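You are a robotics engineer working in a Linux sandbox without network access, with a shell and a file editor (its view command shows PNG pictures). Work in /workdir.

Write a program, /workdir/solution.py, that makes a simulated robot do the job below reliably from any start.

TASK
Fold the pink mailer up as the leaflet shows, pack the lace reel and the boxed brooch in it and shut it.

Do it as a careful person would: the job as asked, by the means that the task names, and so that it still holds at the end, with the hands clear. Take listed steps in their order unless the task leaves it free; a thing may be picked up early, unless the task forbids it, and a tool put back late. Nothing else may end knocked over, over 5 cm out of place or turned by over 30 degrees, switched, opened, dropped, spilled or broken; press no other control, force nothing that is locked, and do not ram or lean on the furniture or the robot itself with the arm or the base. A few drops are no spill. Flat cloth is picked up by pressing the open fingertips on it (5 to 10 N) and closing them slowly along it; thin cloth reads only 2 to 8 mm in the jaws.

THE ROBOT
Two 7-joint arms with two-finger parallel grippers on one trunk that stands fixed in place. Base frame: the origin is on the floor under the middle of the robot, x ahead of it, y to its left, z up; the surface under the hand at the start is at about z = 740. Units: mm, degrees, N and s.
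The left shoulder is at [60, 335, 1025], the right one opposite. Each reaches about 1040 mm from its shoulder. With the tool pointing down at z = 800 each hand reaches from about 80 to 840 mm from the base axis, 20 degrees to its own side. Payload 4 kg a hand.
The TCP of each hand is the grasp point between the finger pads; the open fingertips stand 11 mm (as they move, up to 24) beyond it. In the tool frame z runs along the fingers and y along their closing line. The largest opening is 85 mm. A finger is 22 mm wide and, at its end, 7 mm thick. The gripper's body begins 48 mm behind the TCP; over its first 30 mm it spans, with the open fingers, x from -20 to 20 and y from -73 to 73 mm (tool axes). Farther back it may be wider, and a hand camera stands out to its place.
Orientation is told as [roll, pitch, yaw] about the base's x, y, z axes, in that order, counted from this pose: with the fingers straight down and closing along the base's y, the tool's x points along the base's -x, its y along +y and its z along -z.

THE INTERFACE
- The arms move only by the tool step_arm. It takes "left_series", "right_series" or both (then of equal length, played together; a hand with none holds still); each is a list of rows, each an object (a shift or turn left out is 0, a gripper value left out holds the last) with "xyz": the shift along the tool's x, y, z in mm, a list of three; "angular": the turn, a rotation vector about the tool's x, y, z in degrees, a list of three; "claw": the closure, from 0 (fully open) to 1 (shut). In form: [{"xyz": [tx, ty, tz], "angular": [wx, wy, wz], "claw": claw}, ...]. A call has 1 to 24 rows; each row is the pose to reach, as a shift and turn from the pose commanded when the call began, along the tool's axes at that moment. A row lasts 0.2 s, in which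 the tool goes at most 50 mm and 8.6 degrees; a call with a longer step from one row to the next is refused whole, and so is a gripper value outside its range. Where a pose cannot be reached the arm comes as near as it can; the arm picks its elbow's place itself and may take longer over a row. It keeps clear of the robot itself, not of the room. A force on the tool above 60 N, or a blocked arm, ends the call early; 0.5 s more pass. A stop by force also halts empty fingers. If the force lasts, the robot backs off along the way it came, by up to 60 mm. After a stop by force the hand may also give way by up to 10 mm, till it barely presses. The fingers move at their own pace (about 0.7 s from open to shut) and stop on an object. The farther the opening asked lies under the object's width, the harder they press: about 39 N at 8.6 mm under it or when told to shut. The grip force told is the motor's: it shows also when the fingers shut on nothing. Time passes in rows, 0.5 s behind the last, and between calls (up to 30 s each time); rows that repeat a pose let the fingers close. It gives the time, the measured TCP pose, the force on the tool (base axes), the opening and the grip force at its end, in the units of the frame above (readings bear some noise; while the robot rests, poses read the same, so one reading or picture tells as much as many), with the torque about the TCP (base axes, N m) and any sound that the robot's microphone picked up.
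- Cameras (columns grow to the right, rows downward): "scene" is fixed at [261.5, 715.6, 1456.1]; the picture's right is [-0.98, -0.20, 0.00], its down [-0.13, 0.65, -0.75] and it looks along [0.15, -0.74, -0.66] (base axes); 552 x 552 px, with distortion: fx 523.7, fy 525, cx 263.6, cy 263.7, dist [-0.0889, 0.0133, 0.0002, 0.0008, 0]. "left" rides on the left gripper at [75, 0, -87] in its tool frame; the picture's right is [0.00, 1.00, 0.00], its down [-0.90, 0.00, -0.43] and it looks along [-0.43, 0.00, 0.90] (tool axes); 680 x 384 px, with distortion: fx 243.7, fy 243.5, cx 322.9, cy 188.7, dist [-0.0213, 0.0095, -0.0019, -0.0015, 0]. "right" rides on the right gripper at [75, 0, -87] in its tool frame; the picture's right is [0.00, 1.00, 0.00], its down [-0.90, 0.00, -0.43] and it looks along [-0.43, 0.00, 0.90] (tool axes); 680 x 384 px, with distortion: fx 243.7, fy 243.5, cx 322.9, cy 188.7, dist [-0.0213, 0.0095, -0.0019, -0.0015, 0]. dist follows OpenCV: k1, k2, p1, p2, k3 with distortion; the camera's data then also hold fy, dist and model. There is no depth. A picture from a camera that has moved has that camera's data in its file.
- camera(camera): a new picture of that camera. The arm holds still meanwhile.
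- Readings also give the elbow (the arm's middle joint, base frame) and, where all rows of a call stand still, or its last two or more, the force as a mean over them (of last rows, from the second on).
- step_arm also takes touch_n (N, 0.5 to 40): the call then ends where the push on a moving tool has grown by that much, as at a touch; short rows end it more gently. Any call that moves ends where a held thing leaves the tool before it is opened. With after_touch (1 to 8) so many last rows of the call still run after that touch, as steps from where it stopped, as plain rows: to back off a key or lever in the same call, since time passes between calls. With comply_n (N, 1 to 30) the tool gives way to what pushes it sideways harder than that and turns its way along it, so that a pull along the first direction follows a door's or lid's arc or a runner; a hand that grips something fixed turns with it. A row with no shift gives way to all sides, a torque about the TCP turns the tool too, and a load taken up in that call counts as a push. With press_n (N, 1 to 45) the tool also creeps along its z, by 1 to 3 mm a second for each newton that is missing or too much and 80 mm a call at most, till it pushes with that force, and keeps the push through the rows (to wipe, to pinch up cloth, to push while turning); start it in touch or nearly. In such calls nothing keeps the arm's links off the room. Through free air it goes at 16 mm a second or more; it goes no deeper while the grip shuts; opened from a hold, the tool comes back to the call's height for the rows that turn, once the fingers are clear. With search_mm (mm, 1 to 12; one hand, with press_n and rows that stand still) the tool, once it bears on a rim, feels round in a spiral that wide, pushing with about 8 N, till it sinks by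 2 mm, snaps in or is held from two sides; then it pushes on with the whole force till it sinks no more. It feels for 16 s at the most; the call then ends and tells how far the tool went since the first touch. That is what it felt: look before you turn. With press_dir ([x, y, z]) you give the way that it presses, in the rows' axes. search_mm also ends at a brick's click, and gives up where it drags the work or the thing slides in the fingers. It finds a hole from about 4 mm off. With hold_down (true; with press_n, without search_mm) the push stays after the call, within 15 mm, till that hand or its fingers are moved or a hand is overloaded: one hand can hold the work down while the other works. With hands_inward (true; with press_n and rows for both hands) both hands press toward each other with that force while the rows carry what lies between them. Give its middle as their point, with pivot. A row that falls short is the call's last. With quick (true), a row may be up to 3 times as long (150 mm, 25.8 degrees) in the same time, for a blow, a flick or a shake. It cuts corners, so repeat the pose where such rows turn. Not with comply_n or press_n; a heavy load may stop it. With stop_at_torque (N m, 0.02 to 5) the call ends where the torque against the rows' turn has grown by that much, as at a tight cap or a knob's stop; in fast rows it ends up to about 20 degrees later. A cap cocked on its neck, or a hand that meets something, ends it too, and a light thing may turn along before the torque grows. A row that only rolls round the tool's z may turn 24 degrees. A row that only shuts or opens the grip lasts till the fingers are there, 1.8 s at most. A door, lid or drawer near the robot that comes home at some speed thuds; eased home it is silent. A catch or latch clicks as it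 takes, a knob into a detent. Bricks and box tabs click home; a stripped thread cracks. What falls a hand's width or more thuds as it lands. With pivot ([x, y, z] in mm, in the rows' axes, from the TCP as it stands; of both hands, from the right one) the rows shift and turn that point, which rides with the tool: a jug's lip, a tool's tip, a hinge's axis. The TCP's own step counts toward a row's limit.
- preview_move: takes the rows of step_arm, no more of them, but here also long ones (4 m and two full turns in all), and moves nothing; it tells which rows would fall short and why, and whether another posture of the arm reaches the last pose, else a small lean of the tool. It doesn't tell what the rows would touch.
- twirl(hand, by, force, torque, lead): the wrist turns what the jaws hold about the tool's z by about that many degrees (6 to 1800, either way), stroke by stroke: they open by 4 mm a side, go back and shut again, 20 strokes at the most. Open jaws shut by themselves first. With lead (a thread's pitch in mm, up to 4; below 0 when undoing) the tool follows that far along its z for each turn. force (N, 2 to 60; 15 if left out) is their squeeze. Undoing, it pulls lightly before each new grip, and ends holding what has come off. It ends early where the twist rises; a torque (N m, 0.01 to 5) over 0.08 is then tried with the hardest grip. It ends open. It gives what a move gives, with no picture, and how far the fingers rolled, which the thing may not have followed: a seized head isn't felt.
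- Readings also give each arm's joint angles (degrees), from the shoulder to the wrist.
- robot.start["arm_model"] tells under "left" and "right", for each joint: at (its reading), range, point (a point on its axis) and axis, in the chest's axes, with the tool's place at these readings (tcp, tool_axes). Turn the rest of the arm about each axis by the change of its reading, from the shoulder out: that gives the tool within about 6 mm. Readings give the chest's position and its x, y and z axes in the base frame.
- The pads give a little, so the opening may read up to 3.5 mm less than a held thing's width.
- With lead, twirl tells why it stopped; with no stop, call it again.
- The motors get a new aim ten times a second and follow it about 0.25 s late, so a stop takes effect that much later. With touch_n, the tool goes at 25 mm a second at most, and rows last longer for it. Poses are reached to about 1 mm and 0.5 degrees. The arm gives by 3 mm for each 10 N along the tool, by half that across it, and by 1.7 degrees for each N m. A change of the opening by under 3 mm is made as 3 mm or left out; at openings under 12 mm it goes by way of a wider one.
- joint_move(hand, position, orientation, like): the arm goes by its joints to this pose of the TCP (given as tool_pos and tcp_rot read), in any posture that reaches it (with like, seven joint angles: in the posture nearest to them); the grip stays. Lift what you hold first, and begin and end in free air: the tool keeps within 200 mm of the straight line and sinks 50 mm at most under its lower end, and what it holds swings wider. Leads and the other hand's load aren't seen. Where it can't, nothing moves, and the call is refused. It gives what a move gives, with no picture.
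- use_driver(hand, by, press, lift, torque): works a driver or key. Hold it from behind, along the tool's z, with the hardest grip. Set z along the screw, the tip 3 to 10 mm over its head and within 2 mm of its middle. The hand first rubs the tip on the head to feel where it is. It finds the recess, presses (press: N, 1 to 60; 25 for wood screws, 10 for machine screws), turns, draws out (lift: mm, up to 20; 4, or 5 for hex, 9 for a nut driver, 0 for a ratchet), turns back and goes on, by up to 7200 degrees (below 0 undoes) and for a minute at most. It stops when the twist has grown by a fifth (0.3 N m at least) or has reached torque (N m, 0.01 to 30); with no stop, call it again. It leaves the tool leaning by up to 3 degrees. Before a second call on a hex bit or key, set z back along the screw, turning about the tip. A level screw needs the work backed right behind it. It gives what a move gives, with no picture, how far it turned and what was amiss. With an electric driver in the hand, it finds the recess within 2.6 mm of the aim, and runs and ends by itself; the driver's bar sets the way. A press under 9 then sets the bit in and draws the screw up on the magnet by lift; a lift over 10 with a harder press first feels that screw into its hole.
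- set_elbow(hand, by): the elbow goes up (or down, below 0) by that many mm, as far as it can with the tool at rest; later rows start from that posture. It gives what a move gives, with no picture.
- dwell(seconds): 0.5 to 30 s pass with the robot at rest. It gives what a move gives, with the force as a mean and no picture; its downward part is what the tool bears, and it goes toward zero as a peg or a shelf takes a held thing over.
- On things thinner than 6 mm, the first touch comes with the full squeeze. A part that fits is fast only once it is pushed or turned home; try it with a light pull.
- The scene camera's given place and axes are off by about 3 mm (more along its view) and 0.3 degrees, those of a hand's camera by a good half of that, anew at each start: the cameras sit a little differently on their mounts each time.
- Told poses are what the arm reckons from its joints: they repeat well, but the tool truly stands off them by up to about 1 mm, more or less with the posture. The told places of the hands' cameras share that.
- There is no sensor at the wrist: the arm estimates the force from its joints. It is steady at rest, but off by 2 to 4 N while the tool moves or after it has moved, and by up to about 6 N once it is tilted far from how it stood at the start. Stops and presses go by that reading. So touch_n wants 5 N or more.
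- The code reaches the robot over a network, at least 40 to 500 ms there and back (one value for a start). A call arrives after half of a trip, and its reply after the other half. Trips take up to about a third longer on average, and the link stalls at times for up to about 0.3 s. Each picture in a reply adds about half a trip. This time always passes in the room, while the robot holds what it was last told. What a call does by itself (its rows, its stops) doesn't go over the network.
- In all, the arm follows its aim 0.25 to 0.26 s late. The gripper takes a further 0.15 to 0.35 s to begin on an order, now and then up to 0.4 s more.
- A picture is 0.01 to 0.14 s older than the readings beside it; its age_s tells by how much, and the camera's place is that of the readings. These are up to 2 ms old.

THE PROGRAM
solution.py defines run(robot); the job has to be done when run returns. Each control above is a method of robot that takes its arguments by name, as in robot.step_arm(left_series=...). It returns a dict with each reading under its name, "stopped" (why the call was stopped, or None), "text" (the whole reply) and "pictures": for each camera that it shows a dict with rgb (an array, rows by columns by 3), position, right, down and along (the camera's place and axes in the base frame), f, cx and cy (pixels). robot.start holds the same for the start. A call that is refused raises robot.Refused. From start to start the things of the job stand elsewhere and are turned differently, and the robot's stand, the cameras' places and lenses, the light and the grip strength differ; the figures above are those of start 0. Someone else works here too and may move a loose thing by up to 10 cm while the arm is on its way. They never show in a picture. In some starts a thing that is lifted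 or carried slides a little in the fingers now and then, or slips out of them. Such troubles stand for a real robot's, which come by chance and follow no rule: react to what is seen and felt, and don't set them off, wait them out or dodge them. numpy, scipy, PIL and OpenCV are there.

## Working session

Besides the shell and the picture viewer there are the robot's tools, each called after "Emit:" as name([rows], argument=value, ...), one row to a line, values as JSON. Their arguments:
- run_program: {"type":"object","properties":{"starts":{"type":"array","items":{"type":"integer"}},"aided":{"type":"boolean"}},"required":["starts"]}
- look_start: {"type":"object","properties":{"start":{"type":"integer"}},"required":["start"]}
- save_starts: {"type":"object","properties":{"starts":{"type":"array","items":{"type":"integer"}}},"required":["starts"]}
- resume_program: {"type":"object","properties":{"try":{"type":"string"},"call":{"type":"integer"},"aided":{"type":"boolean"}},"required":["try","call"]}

Start 0 reads:
time: 0.0
left_tool_pos: [432.0, 157.1, 1056.5]
left_tcp_rot: [0.0, 0.0, 0.0]
left_force: [0.0, 0.0, 0.0]
left_ft_torque: [0.0, 0.0, 0.0]
left_finger_gap: 85.3
left_finger_force: 0.1
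left_joint angles: [-1.9, 17.8, -36.5, 87.1, 10.7, 78.6, 144.6]
left_elbow: [184.1, 341.0, 1427.0]
right_tool_pos: [490.8, -233.7, 1031.5]
right_tcp_rot: [0.0, 0.0, 0.0]
right_force: [0.0, 0.0, 0.0]
right_ft_torque: [0.0, 0.0, 0.0]
right_finger_gap: 85.3
right_finger_force: 0.1
right_joint angles: [-23.9, 29.7, -58.6, 84.5, 25.4, 80.0, 144.2]
right_elbow: [243.1, -420.1, 1393.0]
chest position: [-0.1, -0.1, 1024.9]
chest axes: [[1.0, 0.0004, 0.0], [-0.0004, 1.0, 0.0], [0.0, 0.0, 1.0]]
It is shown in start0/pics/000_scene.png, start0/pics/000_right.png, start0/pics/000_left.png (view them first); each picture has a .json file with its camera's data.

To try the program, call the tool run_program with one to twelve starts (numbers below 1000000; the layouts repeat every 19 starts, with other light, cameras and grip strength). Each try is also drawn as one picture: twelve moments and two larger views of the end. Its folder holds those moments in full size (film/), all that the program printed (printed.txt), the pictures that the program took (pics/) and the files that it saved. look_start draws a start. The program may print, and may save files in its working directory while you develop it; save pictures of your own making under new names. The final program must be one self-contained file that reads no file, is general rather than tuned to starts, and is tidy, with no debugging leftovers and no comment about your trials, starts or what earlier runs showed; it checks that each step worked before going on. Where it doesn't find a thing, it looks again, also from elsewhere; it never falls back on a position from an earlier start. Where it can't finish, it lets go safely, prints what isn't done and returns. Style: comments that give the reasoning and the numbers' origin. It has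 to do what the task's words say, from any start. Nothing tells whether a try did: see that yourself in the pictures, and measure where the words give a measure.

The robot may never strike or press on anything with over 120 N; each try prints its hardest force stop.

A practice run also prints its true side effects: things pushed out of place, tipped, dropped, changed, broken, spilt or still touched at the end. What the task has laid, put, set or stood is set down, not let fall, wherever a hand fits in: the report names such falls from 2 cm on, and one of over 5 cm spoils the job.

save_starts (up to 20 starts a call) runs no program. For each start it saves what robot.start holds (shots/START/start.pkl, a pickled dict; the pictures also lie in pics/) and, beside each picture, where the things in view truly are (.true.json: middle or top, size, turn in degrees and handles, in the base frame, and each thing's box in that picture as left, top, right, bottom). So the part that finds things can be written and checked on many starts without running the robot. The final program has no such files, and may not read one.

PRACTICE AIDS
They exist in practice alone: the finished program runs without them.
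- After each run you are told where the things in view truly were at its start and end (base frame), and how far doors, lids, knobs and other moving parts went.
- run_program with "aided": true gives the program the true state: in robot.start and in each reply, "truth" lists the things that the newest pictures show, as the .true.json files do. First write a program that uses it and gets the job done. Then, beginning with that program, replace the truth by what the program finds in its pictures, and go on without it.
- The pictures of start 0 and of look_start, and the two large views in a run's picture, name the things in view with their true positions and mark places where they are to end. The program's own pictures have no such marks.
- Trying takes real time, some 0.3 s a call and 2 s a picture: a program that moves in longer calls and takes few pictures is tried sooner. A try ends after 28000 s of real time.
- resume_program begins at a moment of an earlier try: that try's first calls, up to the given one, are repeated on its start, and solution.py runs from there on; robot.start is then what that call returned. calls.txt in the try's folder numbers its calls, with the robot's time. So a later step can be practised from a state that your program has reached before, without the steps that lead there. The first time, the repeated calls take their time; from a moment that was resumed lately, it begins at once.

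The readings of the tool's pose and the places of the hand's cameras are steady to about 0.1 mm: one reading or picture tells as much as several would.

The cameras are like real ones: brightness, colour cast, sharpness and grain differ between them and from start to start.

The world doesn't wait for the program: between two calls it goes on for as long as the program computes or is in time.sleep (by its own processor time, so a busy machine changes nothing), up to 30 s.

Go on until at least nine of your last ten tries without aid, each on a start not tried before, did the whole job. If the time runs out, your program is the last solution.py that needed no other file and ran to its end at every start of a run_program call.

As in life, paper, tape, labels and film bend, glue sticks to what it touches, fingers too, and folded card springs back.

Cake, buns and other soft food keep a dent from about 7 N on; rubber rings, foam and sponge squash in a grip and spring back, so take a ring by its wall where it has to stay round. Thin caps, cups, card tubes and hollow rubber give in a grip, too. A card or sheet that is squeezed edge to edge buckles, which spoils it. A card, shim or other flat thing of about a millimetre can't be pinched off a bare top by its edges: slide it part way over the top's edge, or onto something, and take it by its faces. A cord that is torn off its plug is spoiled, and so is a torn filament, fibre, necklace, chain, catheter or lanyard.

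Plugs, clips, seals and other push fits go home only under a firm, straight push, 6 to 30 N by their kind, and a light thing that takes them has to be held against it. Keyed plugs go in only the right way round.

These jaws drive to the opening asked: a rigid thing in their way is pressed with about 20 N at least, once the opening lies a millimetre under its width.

```bash
cd /workdir; ls -laR . | head -50; cat start0/pics/*.json; nproc; free -g; python3 -V
```

```text
.:
total 16
drwxr-xr-x  4 agent agent 4096 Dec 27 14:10 .
drwxr-xr-x 22 root  root  4096 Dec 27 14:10 ..
drwxr-xr-x  2 agent agent 4096 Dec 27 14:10 pics
drwxr-xr-x  3 agent agent 4096 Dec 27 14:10 start0

./pics:
total 8
drwxr-xr-x 2 agent agent 4096 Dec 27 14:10 .
drwxr-xr-x 4 agent agent 4096 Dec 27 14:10 ..

./start0:
total 12
drwxr-xr-x 3 agent agent 4096 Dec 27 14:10 .
drwxr-xr-x 4 agent agent 4096 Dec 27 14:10 ..
drwxr-xr-x 2 agent agent 4096 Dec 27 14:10 pics

./start0/pics:
total 1132
drwxr-xr-x 2 agent agent   4096 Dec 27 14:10 .
drwxr-xr-x 3 agent agent   4096 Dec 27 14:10 ..
-rw-r--r-- 1 agent agent    275 Jan  1  1970 000_left.json
-rw-r--r-- 1 agent agent 338018 Jan  1  1970 000_left.png
-rw-r--r-- 1 agent agent    275 Jan  1  1970 000_right.json
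-rw-r--r-- 1 agent agent 402044 Jan  1  1970 000_right.png
-rw-r--r-- 1 agent agent    274 Jan  1  1970 000_scene.json
-rw-r--r-- 1 agent agent 391040 Jan  1  1970 000_scene.png
{"position": [356.1, 157.7, 1142.2], "right": [-0.0002, 1.0, -0.0001], "down": [0.9024, 0.0003, 0.4308], "along": [0.4308, -0.0001, -0.9024], "f": 243.7, "cx": 322.9, "cy": 188.7, "fy": 243.5, "dist": [-0.0213, 0.0095, -0.0019, -0.0015, 0], "model": "radial", "age_s": 0.045}{"position": [414.8, -233.7, 1118.6], "right": [0.0012, 1.0, -0.0005], "down": [0.9027, -0.0009, 0.4303], "along": [0.4303, -0.001, -0.9027], "f": 243.7, "cx": 322.9, "cy": 188.7, "fy": 243.5, "dist": [-0.0213, 0.0095, -0.0019, -0.0015, 0], "model": "radial", "age_s": 0.052}{"position": [261.5, 715.6, 1456.1], "right": [-0.9791, -0.2033, 0.0], "down": [-0.134, 0.6455, -0.7519], "along": [0.1529, -0.7362, -0.6593], "f": 523.7, "cx": 263.6, "cy": 263.7, "fy": 525.0, "dist": [-0.0889, 0.0133, 0.0002, 0.0008, 0], "model": "radial", "age_s": 0.024}2
               total        used        free      shared  buff/cache   available
Mem:               3           0           3           0           0           3
Swap:              0           0           0
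Python 3.13.15
```

View /workdir/start0/pics/000_scene.png

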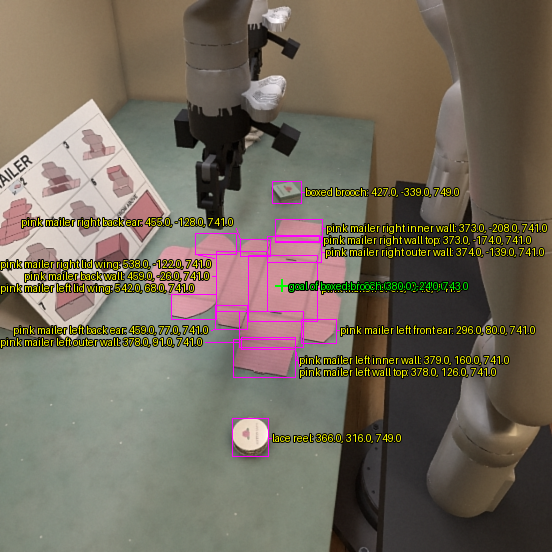

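View /workdir/start0/pics/000_right.png

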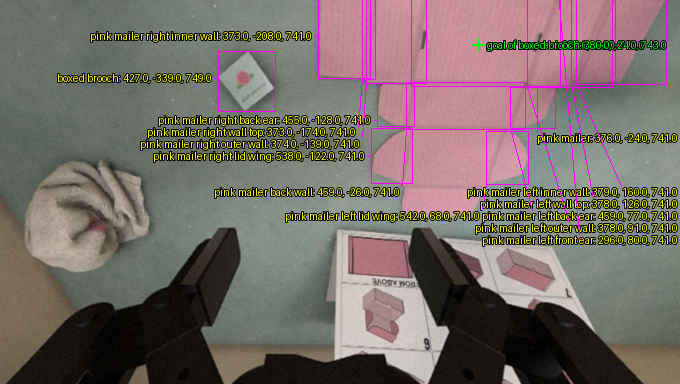

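View /workdir/start0/pics/000_left.png

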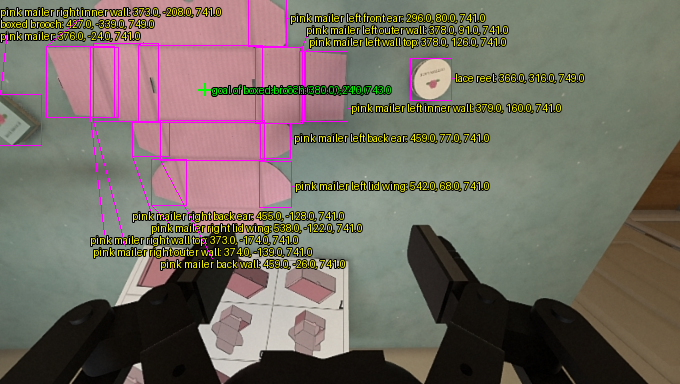

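Emit:
save_starts(starts=[0,1,2,3,4,5,6,7,8,9,10,11,12,13,14,15,16,17,18])

```text
shots/0: start.pkl, pics/000_scene.true.json, pics/000_right.true.json, pics/000_left.true.json
shots/1: start.pkl, pics/000_scene.true.json, pics/000_right.true.json, pics/000_left.true.json
shots/2: start.pkl, pics/000_scene.true.json, pics/000_right.true.json, pics/000_left.true.json
shots/3: start.pkl, pics/000_scene.true.json, pics/000_right.true.json, pics/000_left.true.json
shots/4: start.pkl, pics/000_scene.true.json, pics/000_right.true.json, pics/000_left.true.json
shots/5: start.pkl, pics/000_scene.true.json, pics/000_right.true.json, pics/000_left.true.json
shots/6: start.pkl, pics/000_scene.true.json, pics/000_right.true.json, pics/000_left.true.json
shots/7: start.pkl, pics/000_scene.true.json, pics/000_right.true.json, pics/000_left.true.json
shots/8: start.pkl, pics/000_scene.true.json, pics/000_right.true.json, pics/000_left.true.json
shots/9: start.pkl, pics/000_scene.true.json, pics/000_right.true.json, pics/000_left.true.json
shots/10: start.pkl, pics/000_scene.true.json, pics/000_right.true.json, pics/000_left.true.json
shots/11: start.pkl, pics/000_scene.true.json, pics/000_right.true.json, pics/000_left.true.json
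shots/12: start.pkl, pics/000_scene.true.json, pics/000_right.true.json, pics/000_left.true.json
shots/13: start.pkl, pics/000_scene.true.json, pics/000_right.true.json, pics/000_left.true.json
shots/14: start.pkl, pics/000_scene.true.json, pics/000_right.true.json, pics/000_left.true.json
shots/15: start.pkl, pics/000_scene.true.json, pics/000_right.true.json, pics/000_left.true.json
shots/16: start.pkl, pics/000_scene.true.json, pics/000_right.true.json, pics/000_left.true.json
shots/17: start.pkl, pics/000_scene.true.json, pics/000_right.true.json, pics/000_left.true.json
shots/18: start.pkl, pics/000_scene.true.json, pics/000_right.true.json, pics/000_left.true.json
```

```bash
cd /workdir; ls -R shots/0; cat shots/0/pics/000_scene.true.json; echo; python3 -c "
import pickle
d=pickle.load(open('shots/0/start.pkl','rb'))
for k,v in d.items():
    if k=='pictures':
        for c,p in v.items(): print(c,{a:(b.shape if a=='rgb' else b) for a,b in p.items()})
    else: print(k,':',v)
"; pip list 2>/dev/null
```

```text
shots/0:
pics
start.pkl

shots/0/pics:
000_left.json
000_left.png
000_left.true.json
000_right.json
000_right.png
000_right.true.json
000_scene.json
000_scene.png
000_scene.true.json
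{"time_s": 0.0, "things": [{"name": "pink mailer", "centre": [376.0, -24.0, 741.0], "size": [166.0, 103.0, 3.0], "yaw": -91.0, "tilt": 0, "foot_top_z": [740.0, 743.0], "box": [248, 255, 317, 321]}, {"name": "lace reel", "centre": [366.0, 316.0, 749.0], "size": [54.0, 54.0, 18.0], "yaw": -76.0, "tilt": 0, "foot_top_z": [740.0, 758.0], "box": [232, 418, 268, 456]}, {"name": "pink mailer inside", "top": [380.0, -24.0, 743.0], "size": [122.0, 76.0], "yaw": -91.0}, {"name": "boxed brooch", "centre": [427.0, -339.0, 749.0], "size": [54.0, 54.0, 18.0], "yaw": 124.0, "tilt": 0, "foot_top_z": [740.0, 758.0], "box": [272, 181, 301, 203]}, {"name": "pink mailer right back ear", "centre": [455.0, -128.0, 741.0], "handles": [[451.0, -145.0, 741.0]], "moves": "turns", "axis": [-1.0, 0.02, 0.0], "pivot": [458.0, -106.0, 741.0], "now": 0.0, "shut_open": [90.0, 0.0], "box": [240, 239, 270, 256]}, {"name": "pink mailer right inner wall", "centre": [373.0, -208.0, 741.0], "handles": [[372.0, -231.0, 741.0]], "moves": "turns", "axis": [-1.0, 0.02, 0.0], "pivot": [373.0, -177.0, 741.0], "now": -0.0, "shut_open": [90.0, 0.0], "box": [275, 219, 322, 241]}, {"name": "pink mailer right lid wing", "centre": [538.0, -122.0, 741.0], "handles": [[548.0, -145.0, 741.0]], "moves": "turns", "axis": [-1.0, 0.02, 0.0], "pivot": [537.0, -99.0, 741.0], "now": 0.0, "shut_open": [90.0, 0.0], "box": [195, 233, 236, 254]}, {"name": "pink mailer right wall top", "centre": [373.0, -174.0, 741.0], "moves": "turns", "axis": [-1.0, 0.02, 0.0], "pivot": [373.0, -171.0, 741.0], "now": -0.0, "shut_open": [90.0, 0.0], "box": [275, 235, 319, 242]}, {"name": "pink mailer left inner wall", "centre": [379.0, 160.0, 741.0], "handles": [[379.0, 183.0, 741.0]], "moves": "turns", "axis": [1.0, -0.02, 0.0], "pivot": [378.0, 129.0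, 741.0], "now": -0.0, "shut_open": [90.0, 0.0], "box": [233, 339, 295, 377]}, {"name": "pink mailer left wall top", "centre": [378.0, 126.0, 741.0], "moves": "turns", "axis": [1.0, -0.02, 0.0], "pivot": [378.0, 122.0, 741.0], "now": -0.0, "shut_open": [90.0, 0.0], "box": [241, 337, 295, 349]}, {"name": "pink mailer left back ear", "centre": [459.0, 77.0, 741.0], "handles": [[455.0, 94.0, 741.0]], "moves": "turns", "axis": [1.0, -0.02, 0.0], "pivot": [461.0, 54.0, 741.0], "now": 0.0, "shut_open": [90.0, 0.0], "box": [215, 305, 247, 329]}, {"name": "pink mailer left outer wall", "centre": [378.0, 91.0, 741.0], "moves": "turns", "axis": [1.0, -0.02, 0.0], "pivot": [377.0, 59.0, 741.0], "now": -0.0, "shut_open": [90.0, 0.0], "box": [239, 311, 303, 347]}, {"name": "pink mailer right outer wall", "centre": [374.0, -139.0, 741.0], "moves": "turns", "axis": [-1.0, 0.02, 0.0], "pivot": [374.0, -108.0, 741.0], "now": -0.0, "shut_open": [90.0, 0.0], "box": [267, 236, 321, 262]}, {"name": "pink mailer left lid wing", "centre": [542.0, 68.0, 741.0], "handles": [[552.0, 91.0, 741.0]], "moves": "turns", "axis": [1.0, -0.02, 0.0], "pivot": [540.0, 45.0, 741.0], "now": 0.0, "shut_open": [90.0, 0.0], "box": [171, 294, 216, 319]}, {"name": "pink mailer left front ear", "centre": [296.0, 80.0, 741.0], "handles": [[300.0, 96.0, 741.0]], "moves": "turns", "axis": [1.0, -0.02, 0.0], "pivot": [293.0, 57.0, 741.0], "now": -0.0, "shut_open": [90.0, 0.0], "box": [301, 319, 336, 343]}, {"name": "pink mailer back wall", "centre": [459.0, -26.0, 741.0], "moves": "turns", "axis": [-0.02, -1.0, 0.0], "pivot": [427.0, -25.0, 741.0], "now": -0.0, "shut_open": [90.0, 0.0], "box": [216, 251, 267, 311]}]}
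stopped : None
text : time: 0.0
left_tool_pos: [432.0, 157.1, 1056.5]
left_tcp_rot: [0.0, 0.0, 0.0]
left_force: [0.0, 0.0, 0.0]
left_ft_torque: [0.0, 0.0, 0.0]
left_finger_gap: 85.3
left_finger_force: 0.1
left_joint angles: [-1.9, 17.8, -36.5, 87.1, 10.7, 78.6, 144.6]
left_elbow: [184.1, 341.0, 1427.0]
right_tool_pos: [490.8, -233.7, 1031.5]
right_tcp_rot: [0.0, 0.0, 0.0]
right_force: [0.0, 0.0, 0.0]
right_ft_torque: [0.0, 0.0, 0.0]
right_finger_gap: 85.3
right_finger_force: 0.1
right_joint angles: [-23.9, 29.7, -58.6, 84.5, 25.4, 80.0, 144.2]
right_elbow: [243.1, -420.1, 1393.0]
chest position: [-0.1, -0.1, 1024.9]
chest axes: [[1.0, 0.0004, 0.0], [-0.0004, 1.0, 0.0], [0.0, 0.0, 1.0]]
time : 0.0
left_tool_pos : [432.0, 157.1, 1056.5]
left_tcp_rot : [0.0, 0.0, 0.0]
left_force : [0.0, 0.0, 0.0]
left_ft_torque : [0.0, 0.0, 0.0]
left_finger_gap : 85.3
left_finger_force : 0.1
left_joint angles : [-1.9, 17.8, -36.5, 87.1, 10.7, 78.6, 144.6]
left_elbow : [184.1, 341.0, 1427.0]
right_tool_pos : [490.8, -233.7, 1031.5]
right_tcp_rot : [0.0, 0.0, 0.0]
right_force : [0.0, 0.0, 0.0]
right_ft_torque : [0.0, 0.0, 0.0]
right_finger_gap : 85.3
right_finger_force : 0.1
right_joint angles : [-23.9, 29.7, -58.6, 84.5, 25.4, 80.0, 144.2]
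right_elbow : [243.1, -420.1, 1393.0]
chest position : [-0.1, -0.1, 1024.9]
chest axes : [[1.0, 0.0004, 0.0], [-0.0004, 1.0, 0.0], [0.0, 0.0, 1.0]]
scene {'position': array([ 261.5,  715.6, 1456.1]), 'right': array([-0.9791, -0.2033,  0.    ]), 'down': array([-0.134 ,  0.6455, -0.7519]), 'along': array([ 0.1529, -0.7362, -0.6593]), 'f': 523.7, 'cx': 263.6, 'cy': 263.7, 'fy': 525.0, 'dist': array([-0.0889,  0.0133,  0.0002,  0.0008,  0.    ]), 'model': 'radial', 'age_s': 0.024, 'rgb': (552, 552, 3)}
right {'position': array([ 414.8, -233.7, 1118.6]), 'right': array([ 1.2e-03,  1.0e+00, -5.0e-04]), 'down': array([ 9.027e-01, -9.000e-04,  4.303e-01]), 'along': array([ 0.4303, -0.001 , -0.9027]), 'f': 243.7, 'cx': 322.9, 'cy': 188.7, 'fy': 243.5, 'dist': array([-0.0213,  0.0095, -0.0019, -0.0015,  0.    ]), 'model': 'radial', 'age_s': 0.052, 'rgb': (384, 680, 3)}
left {'position': array([ 356.1,  157.7, 1142.2]), 'right': array([-2.e-04,  1.e+00, -1.e-04]), 'down': array([9.024e-01, 3.000e-04, 4.308e-01]), 'along': array([ 4.308e-01, -1.000e-04, -9.024e-01]), 'f': 243.7, 'cx': 322.9, 'cy': 188.7, 'fy': 243.5, 'dist': array([-0.0213,  0.0095, -0.0019, -0.0015,  0.    ]), 'model': 'radial', 'age_s': 0.045, 'rgb': (384, 680, 3)}
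arm_model : {'left': {'at': [-1.93, 17.78, -36.51, 87.09, 10.71, 78.64, 144.6], 'range': [[-175.0, 175.0], [-126.0, 126.0], [-175.0, 175.0], [2.0, 145.0], [-175.0, 175.0], [-117.0, 117.0], [-175.0, 175.0]], 'point': [[60.0, 330.0, -128.4], [59.8, 335.4, 0.0], [123.8, 343.9, 200.3], [184.6, 340.8, 401.8], [347.8, 217.3, 362.0], [432.3, 157.0, 341.1], [432.3, 156.9, 173.7]], 'axis': [[0.0, 0.0, -1.0], [-0.0337, 0.9994, 0.0], [0.3052, 0.0103, 0.9522], [0.5392, 0.8224, -0.1817], [0.7994, -0.5676, -0.1968], [0.579, 0.8153, 0.0005], [0.0005, 0.0003, -1.0]], 'slides': [False, False, False, False, False, False, False], 'tcp': [432.4, 156.9, 31.6], 'tool_axes': [[-1.0, -0.0003, -0.0005], [-0.0003, 1.0, 0.0003], [0.0005, 0.0003, -1.0]]}, 'right': {'at': [-23.87, 29.66, -58.56, 84.54, 25.38, 79.98, 144.22], 'range': [[-175.0, 175.0], [-126.0, 126.0], [-175.0, 175.0], [2.0, 145.0], [-175.0, 175.0], [-117.0, 117.0], [-175.0, 175.0]], 'point': [[60.0, -330.0, -128.4], [57.8, -334.9, 0.0], [150.4, -382.9, 182.8], [242.7, -420.0, 368.3], [406.3, -295.2, 334.7], [490.9, -234.2, 316.3], [490.7, -234.0, 148.8]], 'axis': [[0.0, 0.0, 1.0], [0.4046, 0.9145, 0.0], [-0.4525, 0.2002, -0.869], [-0.467, 0.777, 0.4222], [-0.7993, -0.5751, 0.1742], [-0.584, 0.8118, 0.0002], [0.0002, -0.0001, 1.0]], 'slides': [False, False, False, False, False, False, False], 'tcp': [490.7, -234.0, 6.8], 'tool_axes': [[-1.0, 0.0009, 0.0002], [0.0009, 1.0, 0.0001], [-0.0002, 0.0001, -1.0]]}}
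```

```bash
cd /workdir; mkdir -p v; python3 -c "
import cv2,numpy as np
for nm,cam in (('s','scene'),):
  ims=[cv2.imread(f'shots/{i}/pics/000_{cam}.png') for i in range(19)]
  ims.append(ims[0]*0)
  for k in range(2):
    a=ims[k*9:k*9+9]
    cv2.imwrite(f'v/{nm}{k}.png',np.vstack([np.hstack(a[r*3:r*3+3]) for r in range(3)]))
"
python3 -c "
import json
for i in range(19):
    T={}
    for c in ('scene','left','right'):
        for t in json.load(open(f'/workdir/shots/{i}/pics/000_{c}.true.json'))['things']: T[t['name']]=t
    print(i,[(n,t.get('centre',t.get('top')),t.get('size'),t.get('yaw')) for n,t in T.items() if 'size' in t])
"
```

```text
0 [('pink mailer', [376.0, -24.0, 741.0], [166.0, 103.0, 3.0], -91.0), ('lace reel', [366.0, 316.0, 749.0], [54.0, 54.0, 18.0], -76.0), ('pink mailer inside', [380.0, -24.0, 743.0], [122.0, 76.0], -91.0), ('boxed brooch', [427.0, -339.0, 749.0], [54.0, 54.0, 18.0], 124.0)]
1 [('pink mailer', [472.0, 30.0, 741.0], [166.0, 103.0, 3.0], -93.0), ('lace reel', [445.0, 295.0, 749.0], [54.0, 54.0, 18.0], -7.0), ('pink mailer inside', [476.0, 30.0, 743.0], [122.0, 76.0], -93.0), ('boxed brooch', [456.0, -354.0, 749.0], [54.0, 54.0, 18.0], 83.0)]
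2 [('pink mailer', [392.0, 73.0, 741.0], [166.0, 103.0, 3.0], -138.0), ('lace reel', [313.0, 259.0, 749.0], [54.0, 54.0, 18.0], 170.0), ('pink mailer inside', [395.0, 70.0, 743.0], [122.0, 76.0], -138.0), ('boxed brooch', [352.0, -366.0, 749.0], [54.0, 54.0, 18.0], -66.0), ('mailer leaflet', [737.0, -5.0, 873.0], [420.0, 193.0, 265.0], -94.0)]
3 [('pink mailer', [433.0, 31.0, 741.0], [166.0, 103.0, 3.0], -94.0), ('lace reel', [435.0, 324.0, 749.0], [54.0, 54.0, 18.0], 53.0), ('pink mailer inside', [437.0, 30.0, 743.0], [122.0, 76.0], -94.0), ('boxed brooch', [514.0, -252.0, 749.0], [54.0, 54.0, 18.0], -164.0)]
4 [('pink mailer', [507.0, -117.0, 741.0], [166.0, 103.0, 3.0], -54.0), ('lace reel', [497.0, 167.0, 749.0], [54.0, 54.0, 18.0], -171.0), ('pink mailer inside', [510.0, -114.0, 743.0], [122.0, 76.0], -54.0), ('boxed brooch', [546.0, -477.0, 749.0], [54.0, 54.0, 18.0], 76.0)]
5 [('pink mailer', [477.0, -24.0, 741.0], [166.0, 103.0, 3.0], -52.0), ('lace reel', [390.0, 309.0, 749.0], [54.0, 54.0, 18.0], 139.0), ('pink mailer inside', [480.0, -21.0, 743.0], [122.0, 76.0], -52.0), ('boxed brooch', [442.0, -300.0, 749.0], [54.0, 54.0, 18.0], -93.0)]
6 [('pink mailer', [518.0, -63.0, 741.0], [166.0, 103.0, 3.0], -108.0), ('lace reel', [492.0, 275.0, 749.0], [54.0, 54.0, 18.0], 93.0), ('pink mailer inside', [522.0, -64.0, 743.0], [122.0, 76.0], -108.0), ('boxed brooch', [463.0, -378.0, 749.0], [54.0, 54.0, 18.0], -89.0)]
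7 [('pink mailer', [546.0, -148.0, 741.0], [166.0, 103.0, 3.0], 36.0), ('lace reel', [450.0, 214.0, 749.0], [54.0, 54.0, 18.0], 71.0), ('pink mailer inside', [544.0, -145.0, 743.0], [122.0, 76.0], 36.0), ('boxed brooch', [515.0, -442.0, 749.0], [54.0, 54.0, 18.0], 169.0)]
8 [('pink mailer', [473.0, -64.0, 741.0], [166.0, 103.0, 3.0], -147.0), ('lace reel', [383.0, 232.0, 749.0], [54.0, 54.0, 18.0], -86.0), ('pink mailer inside', [476.0, -68.0, 743.0], [122.0, 76.0], -147.0), ('boxed brooch', [447.0, -428.0, 749.0], [54.0, 54.0, 18.0], -137.0)]
9 [('pink mailer', [370.0, -171.0, 741.0], [166.0, 103.0, 3.0], -86.0), ('lace reel', [332.0, 230.0, 749.0], [54.0, 54.0, 18.0], -20.0), ('pink mailer inside', [374.0, -171.0, 743.0], [122.0, 76.0], -86.0), ('boxed brooch', [375.0, -455.0, 749.0], [54.0, 54.0, 18.0], -81.0)]
10 [('pink mailer', [441.0, -13.0, 741.0], [166.0, 103.0, 3.0], -85.0), ('lace reel', [442.0, 272.0, 749.0], [54.0, 54.0, 18.0], -13.0), ('pink mailer inside', [445.0, -12.0, 743.0], [122.0, 76.0], -85.0), ('boxed brooch', [518.0, -357.0, 749.0], [54.0, 54.0, 18.0], 141.0)]
11 [('pink mailer', [477.0, 93.0, 741.0], [166.0, 103.0, 3.0], -88.0), ('lace reel', [453.0, 445.0, 749.0], [54.0, 54.0, 18.0], -85.0), ('pink mailer inside', [481.0, 93.0, 743.0], [122.0, 76.0], -88.0), ('boxed brooch', [527.0, -248.0, 749.0], [54.0, 54.0, 18.0], -107.0)]
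12 [('pink mailer', [390.0, -80.0, 741.0], [166.0, 103.0, 3.0], -104.0), ('lace reel', [410.0, 203.0, 749.0], [54.0, 54.0, 18.0], -142.0), ('pink mailer inside', [394.0, -81.0, 743.0], [122.0, 76.0], -104.0), ('boxed brooch', [384.0, -476.0, 749.0], [54.0, 54.0, 18.0], -106.0)]
13 [('pink mailer', [443.0, 12.0, 741.0], [166.0, 103.0, 3.0], -125.0), ('lace reel', [470.0, 228.0, 749.0], [54.0, 54.0, 18.0], -154.0), ('pink mailer inside', [446.0, 10.0, 743.0], [122.0, 76.0], -125.0), ('boxed brooch', [508.0, -358.0, 749.0], [54.0, 54.0, 18.0], 35.0)]
14 [('pink mailer', [547.0, -11.0, 741.0], [166.0, 103.0, 3.0], -58.0), ('lace reel', [544.0, 324.0, 749.0], [54.0, 54.0, 18.0], 21.0), ('pink mailer inside', [550.0, -9.0, 743.0], [122.0, 76.0], -58.0), ('boxed brooch', [564.0, -288.0, 749.0], [54.0, 54.0, 18.0], 7.0)]
15 [('pink mailer', [471.0, -109.0, 741.0], [166.0, 103.0, 3.0], -88.0), ('lace reel', [468.0, 169.0, 749.0], [54.0, 54.0, 18.0], -29.0), ('pink mailer inside', [475.0, -109.0, 743.0], [122.0, 76.0], -88.0), ('boxed brooch', [509.0, -442.0, 749.0], [54.0, 54.0, 18.0], -168.0)]
16 [('pink mailer', [348.0, 75.0, 741.0], [166.0, 103.0, 3.0], -99.0), ('lace reel', [335.0, 386.0, 749.0], [54.0, 54.0, 18.0], -137.0), ('pink mailer inside', [352.0, 74.0, 743.0], [122.0, 76.0], -99.0), ('boxed brooch', [368.0, -290.0, 749.0], [54.0, 54.0, 18.0], 22.0), ('mailer leaflet', [775.0, -19.0, 873.0], [420.0, 193.0, 265.0], -96.0)]
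17 [('pink mailer', [367.0, -170.0, 741.0], [166.0, 103.0, 3.0], -107.0), ('lace reel', [389.0, 207.0, 749.0], [54.0, 54.0, 18.0], 157.0), ('pink mailer inside', [370.0, -172.0, 743.0], [122.0, 76.0], -107.0), ('boxed brooch', [427.0, -451.0, 749.0], [54.0, 54.0, 18.0], 83.0)]
18 [('pink mailer', [453.0, 60.0, 741.0], [166.0, 103.0, 3.0], -85.0), ('lace reel', [420.0, 344.0, 749.0], [54.0, 54.0, 18.0], -163.0), ('pink mailer inside', [457.0, 60.0, 743.0], [122.0, 76.0], -85.0), ('boxed brooch', [457.0, -352.0, 749.0], [54.0, 54.0, 18.0], -139.0)]
```

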